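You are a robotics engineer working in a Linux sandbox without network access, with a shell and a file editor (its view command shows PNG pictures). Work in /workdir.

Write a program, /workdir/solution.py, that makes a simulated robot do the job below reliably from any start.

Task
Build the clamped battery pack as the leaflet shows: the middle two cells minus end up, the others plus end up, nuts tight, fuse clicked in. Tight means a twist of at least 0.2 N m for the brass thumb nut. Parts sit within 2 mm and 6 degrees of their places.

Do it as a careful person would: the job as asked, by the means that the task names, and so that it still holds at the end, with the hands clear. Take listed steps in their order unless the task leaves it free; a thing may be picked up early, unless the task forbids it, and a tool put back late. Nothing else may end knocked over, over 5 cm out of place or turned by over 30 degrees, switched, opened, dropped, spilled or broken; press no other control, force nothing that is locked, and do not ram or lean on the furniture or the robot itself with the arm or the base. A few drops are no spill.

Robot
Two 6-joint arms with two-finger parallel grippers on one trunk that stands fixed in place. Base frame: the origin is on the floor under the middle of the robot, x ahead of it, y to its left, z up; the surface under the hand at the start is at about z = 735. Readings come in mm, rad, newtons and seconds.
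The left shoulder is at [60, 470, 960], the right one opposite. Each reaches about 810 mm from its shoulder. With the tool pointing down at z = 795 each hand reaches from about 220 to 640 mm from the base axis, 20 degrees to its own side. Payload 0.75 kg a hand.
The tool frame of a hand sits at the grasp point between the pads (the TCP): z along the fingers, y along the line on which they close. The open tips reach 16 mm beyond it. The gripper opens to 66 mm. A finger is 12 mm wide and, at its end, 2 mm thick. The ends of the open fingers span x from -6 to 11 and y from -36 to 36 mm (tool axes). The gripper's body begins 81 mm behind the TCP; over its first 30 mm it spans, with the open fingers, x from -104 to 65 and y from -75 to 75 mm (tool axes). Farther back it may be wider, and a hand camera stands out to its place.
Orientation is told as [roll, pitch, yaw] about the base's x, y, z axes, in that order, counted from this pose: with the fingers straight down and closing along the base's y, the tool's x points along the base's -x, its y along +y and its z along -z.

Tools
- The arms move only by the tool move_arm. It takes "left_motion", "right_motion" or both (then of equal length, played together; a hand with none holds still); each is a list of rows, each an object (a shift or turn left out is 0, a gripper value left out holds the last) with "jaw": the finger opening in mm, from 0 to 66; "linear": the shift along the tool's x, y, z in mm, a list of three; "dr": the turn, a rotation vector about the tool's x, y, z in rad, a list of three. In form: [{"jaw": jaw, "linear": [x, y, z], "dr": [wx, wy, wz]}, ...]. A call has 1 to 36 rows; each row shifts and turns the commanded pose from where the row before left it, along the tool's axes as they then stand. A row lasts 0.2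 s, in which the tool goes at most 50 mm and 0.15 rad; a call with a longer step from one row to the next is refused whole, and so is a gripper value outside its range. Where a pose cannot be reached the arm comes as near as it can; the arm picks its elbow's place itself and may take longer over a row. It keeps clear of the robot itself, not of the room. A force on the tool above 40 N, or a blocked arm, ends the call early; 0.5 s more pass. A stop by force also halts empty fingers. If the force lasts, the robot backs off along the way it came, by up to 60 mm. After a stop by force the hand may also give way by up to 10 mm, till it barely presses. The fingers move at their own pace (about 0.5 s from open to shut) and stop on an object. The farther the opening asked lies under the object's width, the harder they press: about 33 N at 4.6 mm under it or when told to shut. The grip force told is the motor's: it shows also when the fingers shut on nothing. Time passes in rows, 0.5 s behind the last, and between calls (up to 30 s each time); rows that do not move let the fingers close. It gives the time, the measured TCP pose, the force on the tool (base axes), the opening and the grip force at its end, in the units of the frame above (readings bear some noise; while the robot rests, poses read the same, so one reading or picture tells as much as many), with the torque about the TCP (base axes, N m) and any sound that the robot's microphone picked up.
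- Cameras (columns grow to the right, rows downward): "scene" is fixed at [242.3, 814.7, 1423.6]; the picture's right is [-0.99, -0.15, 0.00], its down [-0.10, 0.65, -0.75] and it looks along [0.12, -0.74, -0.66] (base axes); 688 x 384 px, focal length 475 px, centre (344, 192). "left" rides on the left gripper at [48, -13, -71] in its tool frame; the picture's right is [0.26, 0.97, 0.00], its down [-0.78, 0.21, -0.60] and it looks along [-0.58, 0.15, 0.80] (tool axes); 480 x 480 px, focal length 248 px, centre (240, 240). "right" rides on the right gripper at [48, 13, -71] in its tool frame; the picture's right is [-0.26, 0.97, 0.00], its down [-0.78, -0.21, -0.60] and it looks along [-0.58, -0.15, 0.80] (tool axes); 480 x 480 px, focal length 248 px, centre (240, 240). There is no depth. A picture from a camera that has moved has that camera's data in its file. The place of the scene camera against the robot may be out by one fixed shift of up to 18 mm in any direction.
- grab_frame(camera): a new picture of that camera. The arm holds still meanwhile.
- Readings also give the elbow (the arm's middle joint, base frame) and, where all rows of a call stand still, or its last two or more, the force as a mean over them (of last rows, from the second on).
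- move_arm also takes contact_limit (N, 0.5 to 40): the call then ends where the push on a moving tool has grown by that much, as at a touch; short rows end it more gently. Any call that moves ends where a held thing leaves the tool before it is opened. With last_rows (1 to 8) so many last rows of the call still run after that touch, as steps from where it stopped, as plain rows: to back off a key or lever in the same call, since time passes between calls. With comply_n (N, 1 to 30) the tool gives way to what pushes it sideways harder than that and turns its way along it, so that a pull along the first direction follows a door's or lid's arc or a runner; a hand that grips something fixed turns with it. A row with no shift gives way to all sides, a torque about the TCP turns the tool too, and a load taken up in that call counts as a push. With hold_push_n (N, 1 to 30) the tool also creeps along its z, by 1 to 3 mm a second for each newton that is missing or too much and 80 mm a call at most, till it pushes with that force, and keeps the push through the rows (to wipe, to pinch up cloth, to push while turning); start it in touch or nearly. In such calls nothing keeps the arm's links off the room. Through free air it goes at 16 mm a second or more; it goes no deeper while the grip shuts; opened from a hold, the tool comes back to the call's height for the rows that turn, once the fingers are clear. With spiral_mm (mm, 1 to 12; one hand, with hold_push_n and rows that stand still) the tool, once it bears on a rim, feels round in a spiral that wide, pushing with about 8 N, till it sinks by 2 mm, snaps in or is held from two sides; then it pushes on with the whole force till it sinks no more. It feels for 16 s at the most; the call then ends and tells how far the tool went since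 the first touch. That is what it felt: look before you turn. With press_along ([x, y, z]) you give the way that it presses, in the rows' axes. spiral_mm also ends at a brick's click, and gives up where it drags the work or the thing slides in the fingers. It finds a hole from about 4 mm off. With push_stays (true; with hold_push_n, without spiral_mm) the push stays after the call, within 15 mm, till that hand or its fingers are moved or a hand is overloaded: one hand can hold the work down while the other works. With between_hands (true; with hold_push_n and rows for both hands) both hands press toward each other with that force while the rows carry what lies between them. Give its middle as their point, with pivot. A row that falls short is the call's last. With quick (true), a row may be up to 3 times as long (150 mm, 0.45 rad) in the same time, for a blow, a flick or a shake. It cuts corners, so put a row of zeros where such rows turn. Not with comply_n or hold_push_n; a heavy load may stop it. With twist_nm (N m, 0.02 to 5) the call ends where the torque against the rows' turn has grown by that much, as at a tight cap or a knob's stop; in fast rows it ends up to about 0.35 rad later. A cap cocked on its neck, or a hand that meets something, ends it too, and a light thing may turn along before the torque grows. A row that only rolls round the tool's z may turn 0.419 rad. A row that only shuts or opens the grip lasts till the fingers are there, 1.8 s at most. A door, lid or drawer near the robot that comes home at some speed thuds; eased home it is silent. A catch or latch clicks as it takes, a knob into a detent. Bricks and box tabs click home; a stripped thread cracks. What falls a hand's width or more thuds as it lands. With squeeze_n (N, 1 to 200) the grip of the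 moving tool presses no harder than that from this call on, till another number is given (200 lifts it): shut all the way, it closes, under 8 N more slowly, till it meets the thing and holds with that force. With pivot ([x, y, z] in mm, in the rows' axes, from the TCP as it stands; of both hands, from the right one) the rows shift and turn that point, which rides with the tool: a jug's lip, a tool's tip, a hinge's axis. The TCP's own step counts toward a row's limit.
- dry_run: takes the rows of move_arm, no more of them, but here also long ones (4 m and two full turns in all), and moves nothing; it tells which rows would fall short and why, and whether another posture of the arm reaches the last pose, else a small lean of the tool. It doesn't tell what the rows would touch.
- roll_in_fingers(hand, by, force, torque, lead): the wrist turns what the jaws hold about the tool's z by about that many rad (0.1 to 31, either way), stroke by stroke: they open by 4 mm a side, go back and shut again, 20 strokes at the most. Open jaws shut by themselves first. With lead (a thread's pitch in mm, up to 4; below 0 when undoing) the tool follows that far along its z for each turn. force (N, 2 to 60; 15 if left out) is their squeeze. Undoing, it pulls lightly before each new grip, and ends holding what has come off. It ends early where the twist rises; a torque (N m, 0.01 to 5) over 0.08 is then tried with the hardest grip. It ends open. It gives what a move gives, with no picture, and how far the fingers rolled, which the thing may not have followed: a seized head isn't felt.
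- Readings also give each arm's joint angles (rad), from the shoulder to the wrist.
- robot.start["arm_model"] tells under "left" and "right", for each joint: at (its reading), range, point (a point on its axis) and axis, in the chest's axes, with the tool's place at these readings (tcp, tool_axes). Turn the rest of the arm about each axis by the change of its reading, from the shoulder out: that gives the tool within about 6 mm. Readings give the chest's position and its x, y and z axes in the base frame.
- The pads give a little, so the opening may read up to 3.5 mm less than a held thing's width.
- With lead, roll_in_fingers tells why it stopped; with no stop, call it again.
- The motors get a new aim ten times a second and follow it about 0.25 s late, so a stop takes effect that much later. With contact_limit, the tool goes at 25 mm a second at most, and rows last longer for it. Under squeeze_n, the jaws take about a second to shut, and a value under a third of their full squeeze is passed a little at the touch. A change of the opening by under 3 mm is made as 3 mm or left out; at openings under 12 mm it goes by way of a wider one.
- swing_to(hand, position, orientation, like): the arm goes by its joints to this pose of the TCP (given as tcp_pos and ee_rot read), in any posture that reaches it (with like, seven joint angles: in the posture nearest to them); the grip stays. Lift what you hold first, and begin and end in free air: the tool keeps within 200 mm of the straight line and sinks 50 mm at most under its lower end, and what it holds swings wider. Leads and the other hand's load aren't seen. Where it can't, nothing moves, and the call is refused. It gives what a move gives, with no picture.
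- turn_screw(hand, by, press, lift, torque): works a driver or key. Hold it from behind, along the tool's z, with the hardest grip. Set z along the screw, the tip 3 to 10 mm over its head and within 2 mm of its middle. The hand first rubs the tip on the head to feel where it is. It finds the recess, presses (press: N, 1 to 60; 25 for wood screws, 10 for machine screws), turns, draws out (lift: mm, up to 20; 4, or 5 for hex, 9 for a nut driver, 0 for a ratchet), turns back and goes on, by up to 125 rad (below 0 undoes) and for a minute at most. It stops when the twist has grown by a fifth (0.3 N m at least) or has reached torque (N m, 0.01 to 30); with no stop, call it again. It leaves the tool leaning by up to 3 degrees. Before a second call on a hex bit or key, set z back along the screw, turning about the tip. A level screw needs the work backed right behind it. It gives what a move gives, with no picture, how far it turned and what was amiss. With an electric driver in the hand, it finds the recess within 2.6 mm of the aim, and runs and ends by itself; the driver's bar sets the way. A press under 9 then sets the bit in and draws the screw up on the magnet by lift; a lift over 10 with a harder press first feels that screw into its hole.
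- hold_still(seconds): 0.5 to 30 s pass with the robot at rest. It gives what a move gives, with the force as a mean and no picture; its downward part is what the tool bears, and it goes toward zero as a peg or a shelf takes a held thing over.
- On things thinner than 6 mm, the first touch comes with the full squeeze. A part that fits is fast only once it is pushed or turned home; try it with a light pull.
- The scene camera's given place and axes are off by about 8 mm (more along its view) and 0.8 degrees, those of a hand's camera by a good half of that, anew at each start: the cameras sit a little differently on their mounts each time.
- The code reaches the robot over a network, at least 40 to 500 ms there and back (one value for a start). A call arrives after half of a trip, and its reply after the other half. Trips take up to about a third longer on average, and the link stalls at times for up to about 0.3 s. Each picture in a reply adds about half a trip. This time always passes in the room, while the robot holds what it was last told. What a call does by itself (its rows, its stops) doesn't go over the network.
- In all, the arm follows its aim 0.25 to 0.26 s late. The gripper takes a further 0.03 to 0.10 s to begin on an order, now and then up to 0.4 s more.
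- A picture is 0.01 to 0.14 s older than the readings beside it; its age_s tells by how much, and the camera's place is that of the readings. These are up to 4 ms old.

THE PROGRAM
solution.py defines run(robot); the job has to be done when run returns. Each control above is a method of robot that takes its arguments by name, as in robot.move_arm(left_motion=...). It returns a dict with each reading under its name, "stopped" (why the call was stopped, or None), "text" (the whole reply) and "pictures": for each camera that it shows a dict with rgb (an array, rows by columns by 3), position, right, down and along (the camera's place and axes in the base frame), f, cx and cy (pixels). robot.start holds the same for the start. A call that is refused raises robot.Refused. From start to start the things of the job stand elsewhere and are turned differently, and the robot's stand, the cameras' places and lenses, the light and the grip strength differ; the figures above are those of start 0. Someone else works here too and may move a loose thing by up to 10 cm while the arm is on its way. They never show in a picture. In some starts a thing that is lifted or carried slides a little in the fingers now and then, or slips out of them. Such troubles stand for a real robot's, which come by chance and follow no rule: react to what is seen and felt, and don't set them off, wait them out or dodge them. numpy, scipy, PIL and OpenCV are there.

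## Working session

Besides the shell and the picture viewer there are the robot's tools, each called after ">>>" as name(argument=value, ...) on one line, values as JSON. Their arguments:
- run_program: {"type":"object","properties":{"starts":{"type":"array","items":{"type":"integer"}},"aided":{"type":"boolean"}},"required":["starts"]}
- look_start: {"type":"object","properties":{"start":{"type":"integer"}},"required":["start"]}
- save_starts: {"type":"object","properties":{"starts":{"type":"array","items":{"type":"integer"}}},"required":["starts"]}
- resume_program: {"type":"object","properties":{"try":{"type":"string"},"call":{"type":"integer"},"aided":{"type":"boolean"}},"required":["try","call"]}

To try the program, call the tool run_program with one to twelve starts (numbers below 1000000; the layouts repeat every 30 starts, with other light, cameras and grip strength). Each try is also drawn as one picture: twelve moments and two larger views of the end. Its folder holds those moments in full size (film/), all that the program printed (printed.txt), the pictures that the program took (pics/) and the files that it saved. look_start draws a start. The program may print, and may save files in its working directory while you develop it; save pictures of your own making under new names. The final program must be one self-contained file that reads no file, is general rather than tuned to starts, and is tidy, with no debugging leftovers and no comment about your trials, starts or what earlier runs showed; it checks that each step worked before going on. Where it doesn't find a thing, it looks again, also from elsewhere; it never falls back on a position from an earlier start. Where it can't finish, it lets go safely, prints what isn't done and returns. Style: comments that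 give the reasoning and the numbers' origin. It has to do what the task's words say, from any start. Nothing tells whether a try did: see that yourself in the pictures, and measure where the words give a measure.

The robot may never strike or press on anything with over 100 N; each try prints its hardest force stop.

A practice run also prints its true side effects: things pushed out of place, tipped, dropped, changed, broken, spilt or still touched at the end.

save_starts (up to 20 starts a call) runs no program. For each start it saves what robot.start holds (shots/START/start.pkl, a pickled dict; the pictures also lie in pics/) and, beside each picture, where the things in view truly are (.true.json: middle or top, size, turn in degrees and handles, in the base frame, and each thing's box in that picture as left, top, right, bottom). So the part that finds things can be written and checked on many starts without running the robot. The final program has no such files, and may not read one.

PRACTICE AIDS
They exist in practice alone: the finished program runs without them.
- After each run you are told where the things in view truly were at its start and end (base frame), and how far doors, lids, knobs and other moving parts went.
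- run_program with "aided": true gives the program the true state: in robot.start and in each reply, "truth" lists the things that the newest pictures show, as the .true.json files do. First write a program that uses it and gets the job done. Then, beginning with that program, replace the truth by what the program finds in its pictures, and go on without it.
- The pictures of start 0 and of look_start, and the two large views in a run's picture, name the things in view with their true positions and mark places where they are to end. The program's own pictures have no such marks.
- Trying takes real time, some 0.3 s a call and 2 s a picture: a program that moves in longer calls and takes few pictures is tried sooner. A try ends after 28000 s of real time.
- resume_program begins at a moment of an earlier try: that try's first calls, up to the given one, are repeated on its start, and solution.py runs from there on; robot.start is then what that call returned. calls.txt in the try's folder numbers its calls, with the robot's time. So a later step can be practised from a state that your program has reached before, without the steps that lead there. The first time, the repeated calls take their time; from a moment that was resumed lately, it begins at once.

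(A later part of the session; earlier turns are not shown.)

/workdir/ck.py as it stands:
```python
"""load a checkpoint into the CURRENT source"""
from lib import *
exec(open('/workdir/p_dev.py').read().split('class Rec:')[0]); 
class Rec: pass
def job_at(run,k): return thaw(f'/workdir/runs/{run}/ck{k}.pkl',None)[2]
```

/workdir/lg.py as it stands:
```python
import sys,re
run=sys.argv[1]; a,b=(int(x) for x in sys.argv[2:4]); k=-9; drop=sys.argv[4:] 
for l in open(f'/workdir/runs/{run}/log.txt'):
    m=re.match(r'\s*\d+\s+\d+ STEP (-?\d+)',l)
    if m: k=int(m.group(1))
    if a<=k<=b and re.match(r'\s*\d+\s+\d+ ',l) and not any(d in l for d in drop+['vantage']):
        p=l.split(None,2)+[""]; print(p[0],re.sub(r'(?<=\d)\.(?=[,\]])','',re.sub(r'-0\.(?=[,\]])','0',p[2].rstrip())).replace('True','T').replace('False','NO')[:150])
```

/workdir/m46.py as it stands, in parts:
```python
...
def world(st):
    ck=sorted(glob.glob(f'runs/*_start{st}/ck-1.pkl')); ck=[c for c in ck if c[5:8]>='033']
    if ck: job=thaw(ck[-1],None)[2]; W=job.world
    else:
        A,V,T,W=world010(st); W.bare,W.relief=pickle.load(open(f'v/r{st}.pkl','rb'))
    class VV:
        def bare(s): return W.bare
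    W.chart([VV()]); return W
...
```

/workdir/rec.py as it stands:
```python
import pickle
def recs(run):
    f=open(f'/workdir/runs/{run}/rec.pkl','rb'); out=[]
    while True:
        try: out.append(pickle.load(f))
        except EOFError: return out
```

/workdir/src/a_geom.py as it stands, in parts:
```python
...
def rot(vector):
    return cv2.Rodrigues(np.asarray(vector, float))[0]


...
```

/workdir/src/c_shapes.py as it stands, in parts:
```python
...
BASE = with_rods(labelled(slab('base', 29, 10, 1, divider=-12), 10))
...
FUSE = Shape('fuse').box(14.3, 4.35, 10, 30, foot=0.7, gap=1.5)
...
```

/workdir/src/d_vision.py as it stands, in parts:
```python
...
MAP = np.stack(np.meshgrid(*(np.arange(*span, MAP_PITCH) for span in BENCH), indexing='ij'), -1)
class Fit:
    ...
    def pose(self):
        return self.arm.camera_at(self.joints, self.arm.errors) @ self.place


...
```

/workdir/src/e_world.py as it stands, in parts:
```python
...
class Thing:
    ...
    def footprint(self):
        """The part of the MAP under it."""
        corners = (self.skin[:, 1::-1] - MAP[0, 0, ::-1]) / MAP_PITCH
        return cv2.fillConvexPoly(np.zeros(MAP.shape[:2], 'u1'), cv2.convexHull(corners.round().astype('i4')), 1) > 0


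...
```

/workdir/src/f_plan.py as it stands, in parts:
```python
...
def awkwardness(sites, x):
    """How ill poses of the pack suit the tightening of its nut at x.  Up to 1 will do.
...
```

View /workdir/v/a.png

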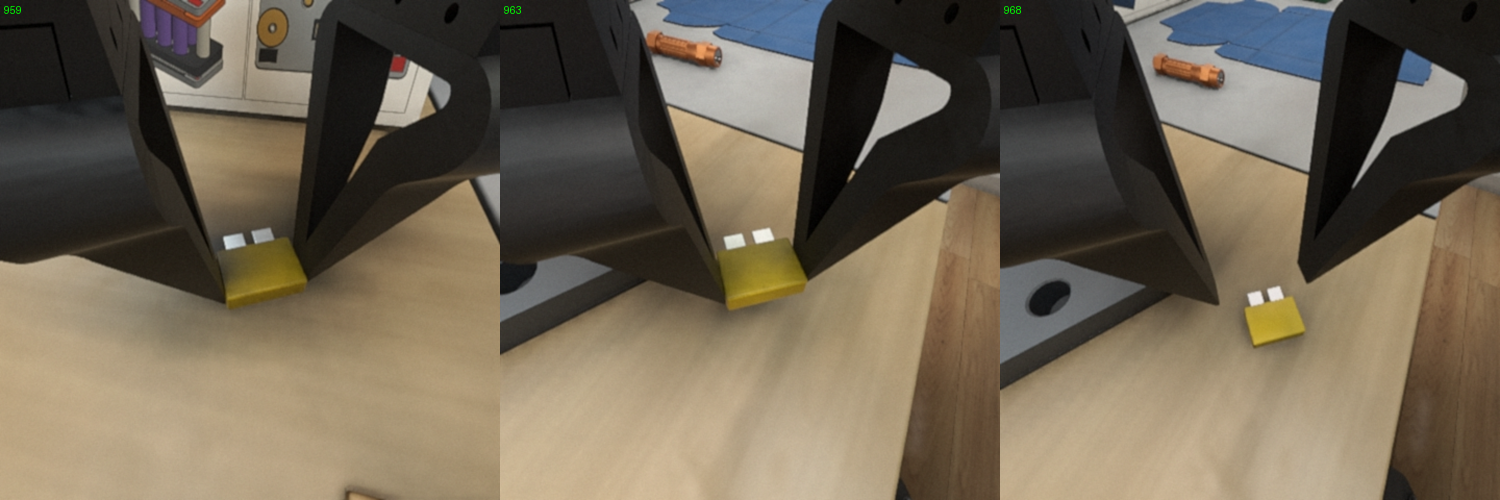

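```bash
cd /workdir && for r in runs/03[0-7]_*/log.txt; do if grep -q "push -" $r; then echo $r; awk '/STEP 18/{f=1} f' $r | grep -B1 -A5 "line z1[012]" | grep "miss\|line z1\|push -" | sed 's/  */ /g' | cut -d' ' -f4- | sed 's/ F .*\]//' | tr '\n' '|' | cut -c1-700; echo; fi; done; grep -n "FUSE\b" src/c_shapes.py | head; grep -n "TERMINAL =" -A12 src/c_shapes.py; grep -n "^FUSE =" -A6 src/c_shapes.py
```

```text
runs/034_start21/log.txt
[0.2,-0.5,13.] [0.7,-0.3,0.4]|z113.3 [0.5,0.1,3.]|-5.00 [0.2,-0.1,6.2] |-3.00 [0.1,0.1,4.8] |-10.00 [0.2,-0.3,-0.1] snap|

runs/034_start23/log.txt
[0.3,-0.3,12.3] [0.,0.2,-0.1]|z115.7 [0.2,0.2,3.9]|-5.00 [0.2,-0.3,6.3] |-3.00 [0.3,1.3,6.1] |-10.00 [0.7,-0.1,0.9] snap|

runs/036_start20/log.txt
[0.5,0.1,11.] [0.3,0.2,-0.2]|z115.8 [0.2,0.1,4.1]|-5.00 [0.4,-0.,7.8] |-3.00 [0.6,-0.1,7.9] |-10.00 [0.5,-0.2,7.7] |-17.00 [0.7,-0.2,7.6] |

runs/037_start28/log.txt
miss [0.2,-0.4,12.4] [0.2,-0.3,0.4]|line z115.3 [1.3,-0.5,3.9]|push -5.00 [-0.4,-1.3,7.7] |push -3.00 [-0.3,-1.6,7.6] |push -10.00 [-0.2,-1.4,0.8] snap|

runs/037_start31/log.txt
[0.5,0.5,12.] [0.6,-0.1,-0.1]|z115.5 [2.2,0.8,5.5]|-5.00 [-1.8,2.1,9.3] |[-1.6,2.6,9.1] [7.,-0.3,2.]|[-0.2,0.3,12.] [0.6,-0.1,-0.4]|z115.4 [1.8,1.3,4.2]|-5.00 [-1.1,1.6,7.3] |-3.00 [-1.3,2.2,7.2] |-10.00 [-0.3,7.1,3.7] |-17.00 [2.6,7.9,-11.4] |-24.00 [2.3,9.8,-12.8] |[-0.3,0.,11.9] [-2.9,-0.1,-2.]|z115.8 [-0.4,1.3,4.5]|-5.00 [-0.6,-0.8,6.5] |-3.00 [-0.6,-0.7,5.9] |-10.00 [-0.6,-0.2,2.3] |-17.00 [-0.7,0.3,-0.2] snap|

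runs/037_start42/log.txt
[0.2,-0.3,12.9] [0.1,0.1,0.2]|z114.6 [-0.,0.3,1.7]|-5.00 [-0.2,-0.1,5.] |-3.00 [-0.1,0.,4.5] |-10.00 [0.4,0.1,0.2] snap|

runs/037_start44/log.txt
miss [0.2,0.4,14.5] [0.,0.6,0.3]|line z115.1 [0.4,1.4,4.2]|push -5.00 [-0.9,0.1,7.7] |push -3.00 [-0.5,0.2,6.8] |push -10.00 [-0.1,0.3,0.5] snap|

171:FUSE = Shape('fuse').box(14.3, 4.35, 10, 30, foot=0.7, gap=1.5)
172:FUSE.box(4.1, 0.5, 0, 10, foot=1, gap=1.5, x=6).box(4.1, 0.5, 0, 10, foot=1, gap=1.5, x=-6)
178:COUNTS = {BASE: 1, LOWER: 1, UPPER: 1, TERMINAL: 1, WIDE: 2, NARROW: 2, CELL: 6, SLEEVE: 2, NUT: 2, FUSE: 1}
241:    Stance(FUSE, [pose(Z * FUSE_STAND)], oblong('yellow', 14.5, 4.5, FUSE_STAND + 30)),
242:    Stance(FUSE, lying(40, 4.5), oblong('yellow', 10, 14.5, 9)),
160:TERMINAL = bored(labelled(slab('terminal plate', 28, 8, 1), 8), 8, 3.5)
161-TERMINAL.box(17, 7, 8, 19, foot=1, gap=1.5).rectangle(0, 0, 11.2, 2, 19, 0.5)      # the fuse holder and its slot
162-TERMINAL.post(24, 18.5, 4.3, 8, 15, top=0.3).post(-24, 18.5, 4.3, 8, 15, top=0.3)
163-NARROW = Shape('narrow plate', crease=0.15).box(10.5, 23, 0, 4, corner=2, foot=1, gap=1.5)
164-WIDE = Shape('wide plate', crease=0.15).box(22.5, 23, 0, 4, corner=2, foot=1, gap=1.5)
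165-CELL = Shape('cell', 0).post(0, 0, 9, 0.8, 64.5, weight=0.6, foot=0.6, top=0)       # z points to its plus end
166-CELL.ring(0, 0, 7.35, 0.1, 2.0, -Z).ring(0, 0, 9, 9.3, 1.5, None)                   # the minus cap and the black band
167-CELL.ring(0, 0, 9, 63, 0.6, None).ring(0, 0, 7.95, 64.5, 2.0).ring(0, 0, 3.45, 65.2, 0.7)      # the plus cap
168-SLEEVE = Shape('sleeve', 0).post(0, 0, 8, 0, 46).ring(0, 0, 3.3, 46).ring(0, 0, 3.3, 0, face=-Z)
169-NUT = Shape('nut', 0).post(0, 0, 12.4, 5, 14, foot=0.6).ring(0, 0, 2.7, 14, 2.0)
170-NUT.post(0, 0, 7, 0, 5, weight=0.2, foot=0, top=0)
171-FUSE = Shape('fuse').box(14.3, 4.35, 10, 30, foot=0.7, gap=1.5)
172-FUSE.box(4.1, 0.5, 0, 10, foot=1, gap=1.5, x=6).box(4.1, 0.5, 0, 10, foot=1, gap=1.5, x=-6)
171:FUSE = Shape('fuse').box(14.3, 4.35, 10, 30, foot=0.7, gap=1.5)
172-FUSE.box(4.1, 0.5, 0, 10, foot=1, gap=1.5, x=6).box(4.1, 0.5, 0, 10, foot=1, gap=1.5, x=-6)
173-RODS = with_rods(Shape('rods'))
174-PACK = Shape('pack', 1).solid((-62, -28, 0), (62, 28, 91)).solid((-17, -7, 91), (17, 7, 102))       # as it is carried
175-PACK.post(ROD_X, 0, 12.4, 96, 106, 0, 0, 0).post(-ROD_X, 0, 12.4, 96, 106, 0, 0, 0)
176-PACK.edges = TERMINAL.edges + np.eye(13)[2] * 83       # what shows of it is the terminal plate
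177-SLABS, PLATES = (BASE, LOWER, UPPER, TERMINAL), (NARROW, WIDE)
```

```bash
cd /workdir && for s in 26 28 29 31 36 37 42 43 44 49; do echo == $s; grep -h "STEP [01] \|STEP 1[23] \|offset \(nar\|wid\)\|NOT SEATED\|pick \(nar\|wid\)" runs/037_start$s/log.txt | sed 's/  */ /g' | cut -d' ' -f2,4- | grep -B2 "NOT SEATED" | grep -v "^--" | cut -c1-120; done
```

```text
== 26
== 28
== 29
183 offset narrow plate narr:1.00/0.53 [0.,-0.4,-0.6] [1.3,-0.,0.9]
183 offset wide plate wide:1.00/0.76 [0.,2.,1.5] [-0.9,-0.6,-0.4]
183 NOT SEATED wide plate into the base
580 offset wide plate wide:1.00/0.76 [-0.4,-0.4,0.] [-0.7,-0.3,-0.2]
580 offset narrow plate narr:1.00/0.86 [-1.4,0.6,1.1] [-0.5,3.5,0.1]
580 NOT SEATED narrow plate into the upper frame
== 31
618 pick narrow plate [284.2,206.,749.] left cost 4.33 w 46.00 lean 18 to [302.,-116.7,822.]
676 offset wide plate wide:1.00/0.76 [-0.2,0.6,2.4] [-7.1,0.6,-0.6]
676 NOT SEATED wide plate into the upper frame
== 36
== 37
103 pick narrow plate [305.9,516.2,749.] left cost 1.56 w 46.00 lean 0 to [345.4,160.8,752.]
145 offset narrow plate narr:1.00/0.63 [0.2,1.7,0.7] [1.5,0.8,-0.]
145 NOT SEATED narrow plate into the base
145 pick narrow plate [345.5,159.3,748.6] left cost 3.91 w 46.00 lean 0 to [345.6,161.1,751.6]
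175 offset narrow plate narr:1.00/0.53 [-0.1,-2.,1.1] [-1.,0.1,-1.3]
175 NOT SEATED narrow plate into the base
== 42
76 pick narrow plate [322.3,312.3,749.] left cost 1.33 w 46.00 lean 0 to [280.2,49.8,752.]
145 offset narrow plate narr:1.00/0.86 [-0.6,-0.4,1.1] [-1.2,0.3,1.8]
145 NOT SEATED narrow plate into the base
257 offset narrow plate narr:0.99/0.54 [-0.4,-0.2,-0.8] [0.1,-1.4,0.4]
257 offset wide plate wide:0.72/1.00 [0.9,0.3,2.2] [-4.7,1.,-0.6]
257 NOT SEATED wide plate into the base
== 43
== 44
== 49
165 pick wide plate [334.4,168.3,749.] left cost 5.95 w 46.00 lean 18 to [457.1,-16.,751.9]
239 offset narrow plate narr:0.99/0.85 [-4.4,2.6,2.1] [-1.7,9.7,5.4]
239 NOT SEATED narrow plate into the base
239 offset wide plate wide:1.00/0.75 [0.7,2.4,0.9] [-0.2,0.9,0.5]
239 NOT SEATED wide plate into the base
361 offset narrow plate narr:1.00/0.54 [-0.3,-0.2,0.] [-0.2,-0.2,0.4]
361 offset wide plate wide:1.00/0.54 [4.1,-5.5,2.2] [0.1,0.7,-4.5]
361 NOT SEATED wide plate into the base
737 pick narrow plate [329.,286.,749.] left cost 4.34 w 46.00 lean 18 to [473.9,-11.8,821.8]
778 offset wide plate wide:1.00/0.74 [0.7,0.4,1.2] [0.9,4.2,-0.2]
778 NOT SEATED wide plate into the upper frame
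778 offset narrow plate narr:0.75/0.64 [-1.1,0.5,1.7] [-3.2,0.2,2.2]
778 NOT SEATED narrow plate into the upper frame
923 offset wide plate wide:1.00/0.74 [0.6,-0.1,0.2] [0.1,1.6,-0.]
923 offset narrow plate narr:0.71/0.82 [-1.3,0.4,1.6] [-3.3,-1.1,1.9]
923 NOT SEATED narrow plate into the upper frame
988 offset wide plate wide:1.00/0.74 [-0.1,-0.1,0.] [-0.9,0.2,0.2]
988 offset narrow plate narr:0.69/0.64 [-1.4,0.3,1.9] [-2.4,-0.,0.9]
988 NOT SEATED narrow plate into the upper frame
```

```bash
cd /workdir && python3 lg.py 037_start49 -1 1 "land" "push" | cut -c1-110 | awk '{ if ($2=="pack" || $2=="held") { n=split($NF,a,/[\[\],]/); m=0; for(i=2;i<n;i++){v=a[i]<0?-a[i]:a[i]; if(v>m)m=v}; if (m>1.5 || $3=="NO") print } else print }' | head -120
```

```text
62 STEP -1  wall 252 cpu 43
62 pick base [480.6,-106.9,785.5] right cost 126.36 w 5.80 lean 0 to [457,-4,735]
68 grip 0.00 4.70
70 picked T base:0.91/0.84 [-0.3,-0.5,-0.2]
70 set_down [457,-4,735] -90
76 line z78.6 [0.4,-0.3,1.8] F [-0.5,-0.2,8.1]
77 grip 26.20 25.70
79 STEP 0 narrow plate into the base wall 485 cpu 105
79 pick narrow plate [337.1,113.9,749] right cost 5.11 w 46.00 lean 18 to [456.7,20,752]
85 grip 0.00 44.90
87 !! move_arm stopped in row 5 (right hand): the held thing left the tool; the commanded pose is now the meas
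87 RECOVER the right arm stopped in row 5 (right hand): the held thing left the tool; the commanded p
87 FORGET narrow plate [338,116,782.5]
94 FINDPACK [-0.5,0.4,0.2,-0.1,0.1,0]
94 SEARCH narrow plate
101 pick narrow plate [338.6,115,749] right cost 5.53 w 46.00 lean 18 to [457.1,20.4,752.2]
110 grip 0.00 44.90
112 picked T narr:1.00/1.00 [-0.3,0.5,-1.3]
116 miss [-0.1,0.4,114.4] [0.7,-0.4,0.1]
119 miss [2.4,-1.8,26.9] [1.1,0.2,0]
127 miss [0.1,2.2,6.8] [0.9,-0.1,0.5]
131 miss [0,0.1,7.7] [0.9,-0.2,-0.1]
132 grip 66.00 65.90
141 offset narrow plate narr:0.99/0.54 [0.5,0.3,0.4] [0.6,1.3,-0.1]
141 STEP 1 wide plate into the base wall 657 cpu 108
141 pick wide plate [334.2,167.6,749] left cost 5.98 w 46.00 lean 18 to [456.9,-16.9,751.7]
147 grip 0.00 45.10
149 !! move_arm stopped in row 5 (left hand): the held thing left the tool; the commanded pose is now the meas
149 RECOVER the left arm stopped in row 5 (left hand): the held thing left the tool; the commanded pos
149 FORGET wide plate [335.5,165.7,782.6]
157 FINDPACK [-1,0.2,0.2,0,0.1,0]
157 SEARCH wide plate
165 pick wide plate [334.4,168.3,749] left cost 5.95 w 46.00 lean 18 to [457.1,-16,751.9]
174 grip 0.00 45.10
176 picked T wide:0.97/1.00 [0,0.3,0.3]
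181 miss [-60.2,58.9,110.5] [-0.3,-0.4,0.7]
184 miss [-3.3,-2.2,25.7] [-1,0.3,0.4]
192 miss [1.6,0.6,11.5] [0.1,-1.4,-0.1]
200 pack T base:0.57/0.59 base:0.51/0.58 [-4.5,2.5,0.2,0.4,0.1,3.4]
200 miss [4.9,-1.6,9] [-0.8,-0.5,-3.5]
207 pack NO base:0.64/0.56 base:0.62/0.56 [0,0,0,0,0,0]
207 miss [0.4,1.5,8.4] [-0.4,-0.3,0]
215 pack NO base:0.41/0.55 base:0.60/0.52 [0,0,0,0,0,0]
215 miss [-1.1,0,5.3] [-0.4,-0.1,0.1]
222 pack NO base:0.44/0.53 base:0.39/0.55 [0,0,0,0,0,0]
222 miss [-0.7,0.4,5.8] [-0.1,-0.2,0.4]
228 pack NO base:0.45/0.52 base:0.37/0.56 [0,0,0,0,0,0]
228 miss [0.4,-0.1,6.1] [-0.3,0.1,0.2]
229 grip 66.00 65.90
239 pack NO base:0.36/0.80 base:0.41/0.79 [0,0,0,0,0,0]
239 pack NO narr:0.71/0.65 base:0.61/0.84 [0,0,0,0,0,0]
239 pack NO narr:1.00/0.85 base:0.60/0.85 [0,0,0,0,0,0]
239 offset narrow plate narr:0.99/0.85 [-4.4,2.6,2.1] [-1.7,9.7,5.4]
239 NOT SEATED narrow plate into the base
239 pack NO base:0.36/0.84 base:0.40/0.83 [0,0,0,0,0,0]
239 pack NO wide:1.00/1.00 base:0.59/0.86 [0,0,0,0,0,0]
239 pack NO wide:1.00/0.75 base:0.59/0.88 [0,0,0,0,0,0]
239 offset wide plate wide:1.00/0.75 [0.7,2.4,0.9] [-0.2,0.9,0.5]
239 NOT SEATED wide plate into the base
239 pick narrow plate [460.8,28.1,749.9] right cost 12.73 w 46.00 lean 18 to [458.3,23.9,752.9]
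244 grip 0.00 0.00
245 grip 56.49 57.00
246 picked NO narr:0.97/1.00 [3.7,1.1,-2.1]
246 pick narrow plate [464.5,29.3,747.9] right cost 14.66 w 46.00 lean 18 to [458.3,23.9,752.9]
252 !! move_arm stopped in row 3 (right hand): the held thing left the tool; the commanded pose is now the mea
252 FORGET narrow plate [457.3,29.8,745.8]
252 RECOVER the right arm stopped in row 3 (right hand): the held thing left the tool; the commanded p
260 FINDPACK [-5.9,4.3,-0.7,-0.1,0.1,9.6]
269 offset narrow plate narr:0.98/0.52 [-0.2,-0.2,-0.4] [0,0,0.2]
269 pick wide plate [463.3,-12.4,750] left cost 7.42 w 46.00 lean 18 to [466.8,-6.7,751.7]
275 grip 0.00 45.10
277 picked T wide:0.90/0.74 [-0.4,-1.7,0.4]
281 miss [-72.7,-44.4,110.2] [-0.1,-0.5,0.2]
284 miss [-2.4,-1.5,28.1] [-0.4,0,0]
292 pack NO base:0.46/0.58 base:0.52/0.55 [0,0,0,0,0,0]
292 miss [0.7,0.3,3.4] [-0.3,-0.4,-0.3]
295 pack NO base:0.36/0.58 base:0.44/0.56 [0,0,0,0,0,0]
295 miss [0.8,0.3,4.5] [-0.5,-0.3,-0.2]
303 pack NO base:0.48/0.58 base:0.51/0.57 [0,0,0,0,0,0]
303 miss [0.3,1.4,2.9] [-0.4,-0.3,-0.1]
311 pack NO base:0.48/0.58 base:0.58/0.56 [0,0,0,0,0,0]
311 miss [-1.1,0.4,2.6] [-0.5,-0.3,-0.2]
315 pack NO base:0.59/0.55 base:0.47/0.58 [0,0,0,0,0,0]
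315 miss [0.9,0.9,3.9] [-0.8,-0.4,-0.2]
319 pack NO base:0.53/0.58 base:0.57/0.55 [0,0,0,0,0,0]
319 miss [0.7,0.3,3.9] [-1.2,-0.1,-0.2]
327 pack NO base:0.58/0.53 base:0.44/0.56 [0,0,0,0,0,0]
327 miss [-1.1,-0.9,2.3] [-1.2,-0.3,-0.4]
333 pack NO base:0.50/0.57 base:0.44/0.58 [0,0,0,0,0,0]
333 miss [-0.6,0.9,3.9] [-1.3,-0.2,-0.1]
341 pack NO base:0.48/0.59 base:0.41/0.59 [0,0,0,0,0,0]
341 miss [1.5,1.2,4.9] [-1.3,-0.6,-0.3]
347 pack NO base:0.43/0.58 base:0.41/0.60 [0,0,0,0,0,0]
347 miss [-1,-0.3,5.8] [-1.4,-0.2,-0.4]
350 pack NO base:0.49/0.56 base:0.41/0.58 [0,0,0,0,0,0]
350 miss [-0.8,0.2,3.4] [-1.4,-0.5,-0.1]
351 grip 66.00 66.00
361 pack T base:0.54/0.83 base:0.52/0.84 [-4.8,4.3,0.3,0.2,0.3,4.2]
361 offset narrow plate narr:1.00/0.54 [-0.3,-0.2,0] [-0.2,-0.2,0.4]
361 pack T base:0.85/0.84 base:0.90/0.87 [0.3,0.4,1.6,0,-0.2,0]
361 offset wide plate wide:1.00/0.54 [4.1,-5.5,2.2] [0.1,0.7,-4.5]
361 NOT SEATED wide plate into the base
361 pick wide plate [466.4,-5.5,748.7] left cost 7.56 w 46.00 lean 18 to [470.3,0.1,751.7]
369 grip 0.00 45.10
371 picked T wide:0.94/0.99 [0.6,-1.2,1.4]
372 held T wide:0.85/1.00 [-0.4,0.1,0.2,0.1,2.2,0]
375 miss [-86.9,26.3,112.3] [0,-1.8,-0.4]
378 miss [-2,-0.4,29.3] [-0.2,-1.5,-0.3]
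383 miss [0.3,1.1,7.2] [-0.1,-1.9,-0.6]
391 miss [0.3,-0.4,6.3] [-0.2,-2,-0.5]
392 grip 66.00 66.00
403 offset narrow plate narr:1.00/0.54 [-0.3,-0.4,-0.1] [0,0.6,0.1]
403 offset wide plate wide:0.99/0.77 [-0.1,0.1,0.6] [-1.3,0.2,0.1]
```

```bash
cd /workdir && grep -h "pick pack\|pick base" runs/03[5-7]_*/log.txt | cut -c1-140; grep -l "pick pack" runs/03*/log.txt; awk '/pick pack/{f=1} f' runs/037_start37/log.txt | head -24 | cut -c1-170; cat m42.py m46.py m50.py; grep -n "ROD_X" src/c_shapes.py | head -2
```

```text
  62     97  pick base [374.1,-5.8,785.5] right cost 78.23 w 5.80 lean 0 to [349.,8.,735.]
  62     94  pick base [597.7,335.,785.5] left cost 90.03 w 5.80 lean 0 to [289.,116.,735.]
 738   1264  pick pack [291.8,115.6,788.7] left cost 2.86 w 56.00 lean 0 to [349.,80.,735.]
  83    193  pick base [390.7,92.1,785.5] left cost 166.11 w 5.80 lean 0 to [301.,44.,735.]
 119    294  pick base [430.7,-117.2,785.5] right cost 68.11 w 5.80 lean 0 to [301.,-88.,735.]
  83    191  pick base [335.8,86.7,785.5] left cost 78.69 w 5.80 lean 0 to [301.,104.,735.]
 783   1403  pick pack [321.,160.9,787.9] left cost 21.20 w 56.00 lean 0 to [421.,104.,735.]
 836   1491  pick pack [418.,106.5,787.8] left cost 5.03 w 56.00 lean 0 to [421.,104.,735.]
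  69    152  pick base [286.7,-40.6,785.5] right cost 69.93 w 5.80 lean 0 to [289.,-64.,735.]
  70    160  pick base [533.1,-9.,785.5] right cost 79.84 w 5.80 lean 10 to [325.,68.,735.]
 699   1427  pick pack [323.7,68.4,787.6] left cost 2.67 w 56.00 lean 0 to [325.,8.,735.]
  62     95  pick base [480.6,-106.9,785.5] right cost 126.36 w 5.80 lean 0 to [457.,-4.,735.]
runs/037_start28/log.txt
runs/037_start37/log.txt
runs/037_start44/log.txt
 783   1403  pick pack [321.,160.9,787.9] left cost 21.20 w 56.00 lean 0 to [421.,104.,735.]
 787   1409   land True 1 [0.1,-0.4,-0.3] F [0.5,-1.7,2.3]
 788   1411   grip 0.00 55.80
 789   1411   held True pack:0.82/0.75 [0.1,0.,0.5,-0.1,-0.1,0.1]
 790   1412   picked True pack:0.82/0.75 [-0.3,-0.5,-0.4]
 790   1412  set_down [421.,104.,735.] -90
 793   1420   held True pack:0.79/0.75 [0.1,-0.1,0.,0.2,0.2,0.]
 795   1423   line z72.0 [-1.7,2.3,2.2] F [3.6,-4.4,1.4]
 796   1424   grip 66.00 65.60
 803   1436   grip 0.00 0.00
 805   1442   land True 1 [1.3,-0.1,0.1] F [-6.4,-7.4,3.3]
 806   1444   line z107.4 [0.4,1.1,2.1] F [-5.7,-6.5,5.5]
 808   1448  hold right [2.3,0.9,-0.6] F [-0.2,1.6,18.1] q [8.5,7.3,16.,-10.6,-5.5,7.2]
 811   1456   pack True pack:0.95/0.76 term:0.96/0.63 [0.1,-0.1,-0.1,0.1,0.,-0.]
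 813   1460   land True 2 [-0.,0.4,-0.7] F [0.9,-0.2,3.2]
 814   1461   grip 0.00 22.80
 831   1481   twist 3.84 6 3 2 8 5 7 5 3 2 10 15 14 25 30 30 F [1.,1.,8.] [2.2,8.1,-1.]
 832   1482   grip 34.80 35.40
 832   1482  turn [-50.,0.,91.] [417.9,106.8] -90
 833   1483   grip 34.80 35.40
 834   1485  letup [420.8,57.2,843.8] F [-0.2,1.6,18.1]
 836   1491  pick pack [418.,106.5,787.8] left cost 5.03 w 56.00 lean 0 to [421.,104.,735.]
 840   1498   land True 1 [0.5,1.1,-0.2] F [1.9,-2.,3.]
 841   1499   grip 0.00 55.40
"""offline plan test on surveyed layouts"""
from ck import *
import glob,lib
S=lib
_r=S.rehearse
def rh(w,site,t):
    c=_r(w,site,t); print('   reh',site[:2,3].round(),round(yaw_of(site)/DEG),round(c),'%.0fs'%time.process_time(),flush=True); return c
S.rehearse=rh
for st in map(int,sys.argv[1:]):
    ck=sorted(glob.glob(f'runs/*_start{st}/ck-1.pkl')); ck=[c for c in ck if c[5:8]>='033']
    if ck: job=thaw(ck[-1],None)[2]; W=job.world; A=job.arms
    else:
        A,V,T,W=world010(st); W.bare,W.relief=pickle.load(open(f'v/r{st}.pkl','rb'))
        job=object.__new__(Job); job.world=W; job.arms=A
    if W.missing(): print(st,'missing'); continue
    class VV:
        def bare(s): return W.bare
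    W.chart([VV()]); t0=time.time(); base=W.all(BASE)[0]; m=plan_site(W,base,TASKS)
    s=f'{st} base {base.pose[:2,3].round()} '
    if m: base.pose=m.end; s+=f'-> {m.end[:2,3].round()} {yaw_of(m.end)/DEG:.0f} {m.arm.side[0]}{m.cost:.1f} '
    s+='%.0fs '%(time.time()-t0); base.seat=pose(); job.built=[base]; job.pack=base.pose
    for task in TASKS:
        for _ in range(3):
            o=plan_task(W,job.pack,task)
            if not o[0]: s+=' !!'+task.words; break
            th,m,fin=o
            deep='^' if (task.shape in PLATES and m.grip[2,3]>0) or (task.shape is CELL and abs(m.grip[2,3]-32.5)>19) else ''
            s+=f" {task.shape.name[:1]}{deep}{'' if fin else '~'}{m.arm.side[0].upper()}{angle_between((th.pose@m.grip)[:3,2],-Z)/DEG:.0f}/{m.cost:.0f}"; th.pose=m.end
            if fin: th.seat=inv(job.pack)@m.end; th.pose=job.pack@pose(-Z*task.drop)@th.seat; break
    print(s,'%.0fs'%(time.time()-t0),flush=True)
from ck import *
import glob,lib
def world(st):
    ck=sorted(glob.glob(f'runs/*_start{st}/ck-1.pkl')); ck=[c for c in ck if c[5:8]>='033']
    if ck: job=thaw(ck[-1],None)[2]; W=job.world
    else:
        A,V,T,W=world010(st); W.bare,W.relief=pickle.load(open(f'v/r{st}.pkl','rb'))
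    class VV:
        def bare(s): return W.bare
    W.chart([VV()]); return W
if __name__=='__main__':
  for st in list(range(12))+list(range(14,26)):
    W=world(st)
    if W.missing(): print(st,'missing'); continue
    base=W.all(BASE)[0]; s=''
    for m in(18,12,7):
        f=W.spots(base,pose(),m); yaw=np.abs(f[:,1,0])
        N=f[:,None,:2,3]+f[:,None,:2,0]*np.array([[-50],[50]])*np.sign(f[:,1,0])[:,None,None]
        r=np.maximum(norm(N[:,0]-(60,-470),axis=1),norm(N[:,1]-(60,470),axis=1))
        s+='  %4d/%3d/%3d'%(len(f),((yaw>.7)&(r<575)).sum(),((yaw>.9)&(r<575)).sum())
    print(st,base.pose[:2,3].round(),s,flush=True)
from m46 import *
ims=[];L=[7,6,17,24,9,22]
for st in L:
    W=world(st); im=np.dstack([W.bare*160]*3).astype('u1')
    for t in W.things: im[t.footprint()]=(255,200,0) if t.shape is FUSE else (0,200,0)
    for a in W.arms: a.bend=1
    W.things=[t for t in W.things if t.shape is FUSE]
    p=Thing(PACK,flat(457,104,TABLE,1.2)); m=plan_shift(W,p); p.pose=m.end; im[p.footprint()]//=2; im[p.footprint(),0]=255
    for x in(300,400,500): im[int((x-MAP[0,0,0])/2),::4]=255
    for y in(-100,0,100): im[::4,int((y-MAP[0,0,1])/2)]=255
    y0=int((-260-MAP[0,0,1])/2); x0=int((220-MAP[0,0,0])/2); im=im[x0:x0+230,y0:y0+300][::-1,::-1]; ims.append(cv2.resize(im,(480,368),interpolation=0)); print(st,m.end[:2,3],yaw_of(m.end)/DEG,awkwardness(m.end))
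cv2.imwrite('v/a.png',np.vstack([np.hstack(ims[:3]),np.hstack(ims[3:])])[...,::-1])
118:ROD_X, ROD_TOP, NUT_WIDTH = 50.0, 102.0, 24.8
138:    for x in (-ROD_X, ROD_X):
```

```bash
cd /workdir && awk '/pick pack/{f++} f>=2' runs/037_start37/log.txt | head -22 | cut -c1-170; python3 - <<'E'
from rec import recs
R={r[0]:r for r in recs('037_start37')}
for n in range(840,848):
    r=R[n]; print(n,r[1],r[3].get('left_tcp_pos'),r[3].get('left_ee_rot'),r[3].get('left_ft_force'),r[3].get('left_wrist_torque'),r[3].get('left_joint angles'),r[3].get('stopped'))
E
ls runs/ | sed 's/.*start//' | sort -n | uniq | tr '\n' ' '; ls v/r*.pkl | wc -l; ls runs/03[3-7]*/ck-1.pkl
```

```text
 836   1491  pick pack [418.,106.5,787.8] left cost 5.03 w 56.00 lean 0 to [421.,104.,735.]
 840   1498   land True 1 [0.5,1.1,-0.2] F [1.9,-2.,3.]
 841   1499   grip 0.00 55.40
 842   1499   held True pack:0.80/0.77 [0.,0.4,0.1,-0.3,-0.2,0.2]
 843   1501   picked True pack:0.80/0.77 [0.1,-0.6,-0.1]
 843   1501  set_down [421.,104.,735.] 90
 845   1509 !! move_arm stopped in row 29 (left hand): the arm was blocked (hand on something outside); the commanded pose is now the measured one 
 846   1510   grip 44.80 45.20
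 846   1510  RECOVER the left arm stopped in row 29 (left hand): the arm was blocked (hand on something outside
 848   1516  set_down [409.,116.,735.] -45
 850   1520 !! move_arm stopped in row 15 (left hand): the arm was blocked (hand on something outside); the commanded pose is now the measured one 
 852   1525 !! move_arm stopped in row 18 (left hand): the arm was blocked (hand on something outside); the commanded pose is now the measured one 
 854   1530  set_down [397.,128.,735.] -45
 856   1534 !! move_arm stopped in row 11 (left hand): the arm was blocked (hand on something outside); the commanded pose is now the measured one 
 858   1539  set_down [385.,140.,735.] -45
 860   1543 !! move_arm stopped in row 10 (left hand): the arm was blocked (hand on something outside); the commanded pose is now the measured one 
 860   1543 FAIL 17 Trouble('the left arm stopped in row 10 (left hand): the arm was blocked (hand on something outside); the commanded pose is now the measured one')
Traceback (most recent call last):
  File "solution.py", line 2164, in clamp
    action(*arguments)
    ~~~~~~^^^^^^^^^^^^
  File "solution.py", line 2139, in tighten
840 move_arm [425.8, 96.0, 825.3] [0.023, -0.037, -1.452] [1.9, -2.0, 3.0] [0.19, 0.18, -0.01] [0.796, 0.712, 0.0, 1.281, 0.003, 1.105, -0.658] None
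841 move_arm [424.9, 96.0, 824.0] [0.021, -0.033, -1.452] [-6.9, 7.5, 3.1] [-0.23, -0.14, 0.01] [0.796, 0.716, 0.0, 1.281, 0.003, 1.107, -0.658] None
842 grab_frame None None None None None None
843 move_arm [421.6, 98.9, 833.6] [-0.004, -0.002, -1.454] [3.8, -4.0, -16.2] [-0.24, -0.17, 0.01] [0.796, 0.712, 0.0, 1.25, 0.003, 1.182, -0.658] None
844 swing_to [421.8, 99.0, 833.5] [-0.004, -0.002, -1.454] [-1.0, 1.9, -7.1] [-0.11, 0.0, 0.06] [0.796, 0.714, 0.0, 1.25, 0.003, 1.182, -0.658] None
845 move_arm [420.5, 105.3, 848.4] [0.047, 0.021, 0.457] [-1.0, 0.9, -5.5] [-0.06, -0.02, 0.04] [0.789, 0.709, 0.0, 1.206, 0.007, 1.278, 1.243] stopped in row 29 (left hand): the arm was blocked (hand on something outside); the commanded pose is now the measured one
846 move_arm [420.4, 105.4, 848.0] [0.047, 0.021, 0.454] [-0.6, 0.9, -5.8] [-0.09, -0.06, 0.02] [0.789, 0.709, 0.0, 1.208, 0.005, 1.278, 1.239] None
847 swing_to [420.1, 105.8, 847.8] [0.049, 0.021, 0.454] [-2.7, 4.0, -7.4] [-0.08, -0.1, 0.03] [0.789, 0.709, 0.0, 1.208, 0.005, 1.278, 1.239] None
0 1 2 3 4 5 6 7 8 9 10 11 12 13 14 15 16 17 18 19 20 21 22 23 24 25 26 27 28 29 31 36 37 42 43 44 49 50 14
runs/033_start14/ck-1.pkl
runs/033_start15/ck-1.pkl
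runs/033_start16/ck-1.pkl
runs/033_start17/ck-1.pkl
runs/033_start18/ck-1.pkl
runs/033_start19/ck-1.pkl
runs/034_start20/ck-1.pkl
runs/034_start21/ck-1.pkl
runs/034_start22/ck-1.pkl
runs/034_start23/ck-1.pkl
runs/034_start24/ck-1.pkl
runs/034_start25/ck-1.pkl
runs/037_start26/ck-1.pkl
runs/037_start28/ck-1.pkl
runs/037_start29/ck-1.pkl
runs/037_start31/ck-1.pkl
runs/037_start36/ck-1.pkl
runs/037_start37/ck-1.pkl
runs/037_start42/ck-1.pkl
runs/037_start43/ck-1.pkl
runs/037_start44/ck-1.pkl
runs/037_start49/ck-1.pkl
```

```bash
cd /workdir && cat > lq.py <<'E'
"""lq.py run k0 k1: log with the small pack/held corrections left out"""
import sys,re,subprocess
out=subprocess.run(['python3','lg.py']+sys.argv[1:],capture_output=True,text=True).stdout
for l in out.splitlines():
    p=l.split()
    if len(p)>2 and p[1] in('pack','held') and p[2]=='T':
        v=[abs(float(x)) for x in re.findall(r'-?[\d.]+',p[-1])]
        if max(v)<1.5: continue
    print(l[:118])
E
python3 lq.py 037_start37 0 2 land push grip | head -90
```

```text
103 STEP 0 narrow plate into the base wall 481 cpu 74
103 pick narrow plate [305.9,516.2,749] left cost 1.56 w 46.00 lean 0 to [345.4,160.8,752]
111 picked T narr:0.93/1.00 [0.6,-0.5,-0.1]
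116 miss [-1.2,-0.2,115.6] [0.4,0.3,0.2]
119 miss [0.2,-0.6,31.6] [0,0.7,0.4]
124 miss [-0.2,0.5,7.9] [0.1,0.5,0]
127 miss [-0.5,0.5,6.6] [-0.1,0.1,-0.1]
134 miss [-0.1,-0.5,7.6] [-0.4,0,0.1]
145 offset narrow plate narr:1.00/0.63 [0.2,1.7,0.7] [1.5,0.8,0]
145 NOT SEATED narrow plate into the base
145 pick narrow plate [345.5,159.3,748.6] left cost 3.91 w 46.00 lean 0 to [345.6,161.1,751.6]
152 picked T narr:0.98/0.54 [1.1,0.1,-0.1]
156 held T narr:0.98/1.00 [-0.2,0,0.5,-0.1,3.1,-0.1]
156 miss [-0.7,1.7,113.4] [0.6,3.6,-0.5]
159 miss [0.6,-0.3,31.1] [0.3,3.4,-0.6]
164 miss [-0.4,0.4,4.7] [0.3,3.4,-0.5]
175 offset narrow plate narr:1.00/0.53 [-0.1,-2,1.1] [-1,0.1,-1.3]
175 NOT SEATED narrow plate into the base
175 pick narrow plate [345.6,163.1,748.7] left cost 3.92 w 46.00 lean 0 to [345.6,161.1,751.7]
182 picked T narr:0.89/0.72 [1.2,-0.2,1.1]
183 held T narr:0.88/0.74 [-0.2,0,0.3,0.2,5.4,-0.3]
186 held T narr:0.98/1.00 [-1.5,-0.3,3.2,0,-3.9,0]
186 miss [2.2,-1.5,110] [-0.7,1.4,1]
189 miss [0.3,-0.4,32.1] [-0.8,1.3,1]
193 miss [-0.2,0.1,5.4] [-1,1.2,1]
204 offset narrow plate narr:1.00/0.55 [-0.1,-0.2,0] [-1.7,0.9,-0.2]
204 STEP 1 wide plate into the base wall 741 cpu 79
204 pick wide plate [282.1,400,749] left cost 2.74 w 46.00 lean 0 to [309.6,159.5,751.5]
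212 held T wide:0.89/1.00 [1.5,0.1,-1,-0.2,-0.4,0]
213 picked T wide:0.89/1.00 [2.1,0.5,-0.8]
218 miss [-28.9,61.6,114.7] [0.4,-0.2,0.4]
221 miss [0.6,-1.2,30.9] [0.6,0.4,0.3]
226 miss [0,-0.1,8.3] [1,0.5,0.4]
238 offset narrow plate narr:1.00/0.86 [0.1,-0.3,-0.5] [-0.1,1.2,0.3]
238 offset wide plate wide:1.00/0.76 [0.3,0,-0.5] [1.7,-1.3,0.3]
238 STEP 2 lower frame wall 829 cpu 80
238 pick lower frame [400,382.7,741] left cost 2.14 w 56.00 lean 10 to [321.4,160,748.5]
242 FORGET lower frame [400,382.7,741]
242 picked NO lowe:0.62/0.21 [0,0,0]
242 pick lower frame [353.1,298.9,741] left cost 2.41 w 56.00 lean 10 to [321.4,160,748.5]
249 picked T lowe:0.70/0.99 [0,1.1,-0.3]
253 miss [-56.2,123,121.2] [0,-0.5,0]
256 pack NO base:None base:None [0,0,0,0,0,0]
256 miss [0.1,-0.7,116.3] [0.1,0,-0.1]
259 line z98.8 [0,0.1,-0.2] F [1.2,-0.7,2.4]
261 line z90.4 [0.4,0.6,-0.3] F [1.5,-0.1,2.5]
262 line z81.9 [0,0.6,-0.2] F [0.9,-1.3,3.3]
263 line z73.5 [-0.2,0.5,-0.7] F [1,-0.5,2.5]
264 line z65.0 [-0.3,0.3,-0.7] F [-1.6,0.5,2.4]
265 line z56.6 [0.1,0.6,0] F [-0.1,-1.5,2.6]
266 line z48.1 [0.3,0.6,-0.8] F [1.4,-1.1,2.4]
267 line z39.7 [-0.2,0.5,-0.9] F [-1.7,-0.1,2.2]
268 line z31.2 [-0.3,0.4,-1.3] F [0.3,-0.4,3.2]
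269 line z22.8 [0,0.3,-0.4] F [0.8,-1.5,3]
270 line z14.3 [-0.2,0.4,1.3] F [-1.4,1.3,7.6]
270 sink T
274 offset lower frame lowe:0.87/0.95 [0.2,-0.5,0] [0.5,-0.5,-0.2]
```

```bash
cd /workdir && python3 lq.py 037_start37 -1 -1 land push | head -30; cat > m54.py <<'E'
"""maps of layouts with the both-nuts triangle"""
from m46 import *
ims=[];L=[int(a) for a in sys.argv[1:]]
for st in L:
    W=world(st); im=np.dstack([W.bare*160]*3).astype('u1')
    ill=np.maximum(*[awkwardness(pose(np.dstack([MAP,0*MAP[...,0]]),rot(Z*math.pi/2)),x) for x in(-50,50)])
    im[(ill<1),2]=np.maximum(im[(ill<1),2],90)+70
    for t in W.things: im[t.footprint()]=(255,200,0) if t.shape is FUSE else (255,0,0) if t.shape is BASE else (0,200,0) if t.underside<2 else (0,120,120)
    y0=int((-360-MAP[0,0,1])/2); x0=int((220-MAP[0,0,0])/2); im=im[x0:x0+230,y0:y0+460][::-1,::-1].copy(); im=cv2.resize(im,(368,184),interpolation=0); cv2.putText(im,str(st),(3,14),0,.5,(255,255,255)); ims.append(im)
while len(ims)%4: ims.append(0*im)
cv2.imwrite('v/a.png',np.vstack([np.hstack(ims[i:i+4]) for i in range(0,len(ims),4)])[...,::-1])
E
export OMP_NUM_THREADS=1 OPENBLAS_NUM_THREADS=1; ls v/r*.pkl | tr '\n' ' '; time python3 m54.py 0 31 2 3 4 5 36 37 8 9 10 11 42 43 44 15 16 17 18 49 20 21 22 23 24 25 26 28 29
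```

```text
103 STEP -1  wall 460 cpu 55
v/r0.pkl v/r1.pkl v/r10.pkl v/r11.pkl v/r2.pkl v/r3.pkl v/r4.pkl v/r5.pkl v/r6.pkl v/r7.pkl v/r8.pkl v/r9.pkl v/rows_015_start11.pkl v/rows_015_start7.pkl 
real	0m4.133s
user	0m3.639s
sys	0m0.284s
```

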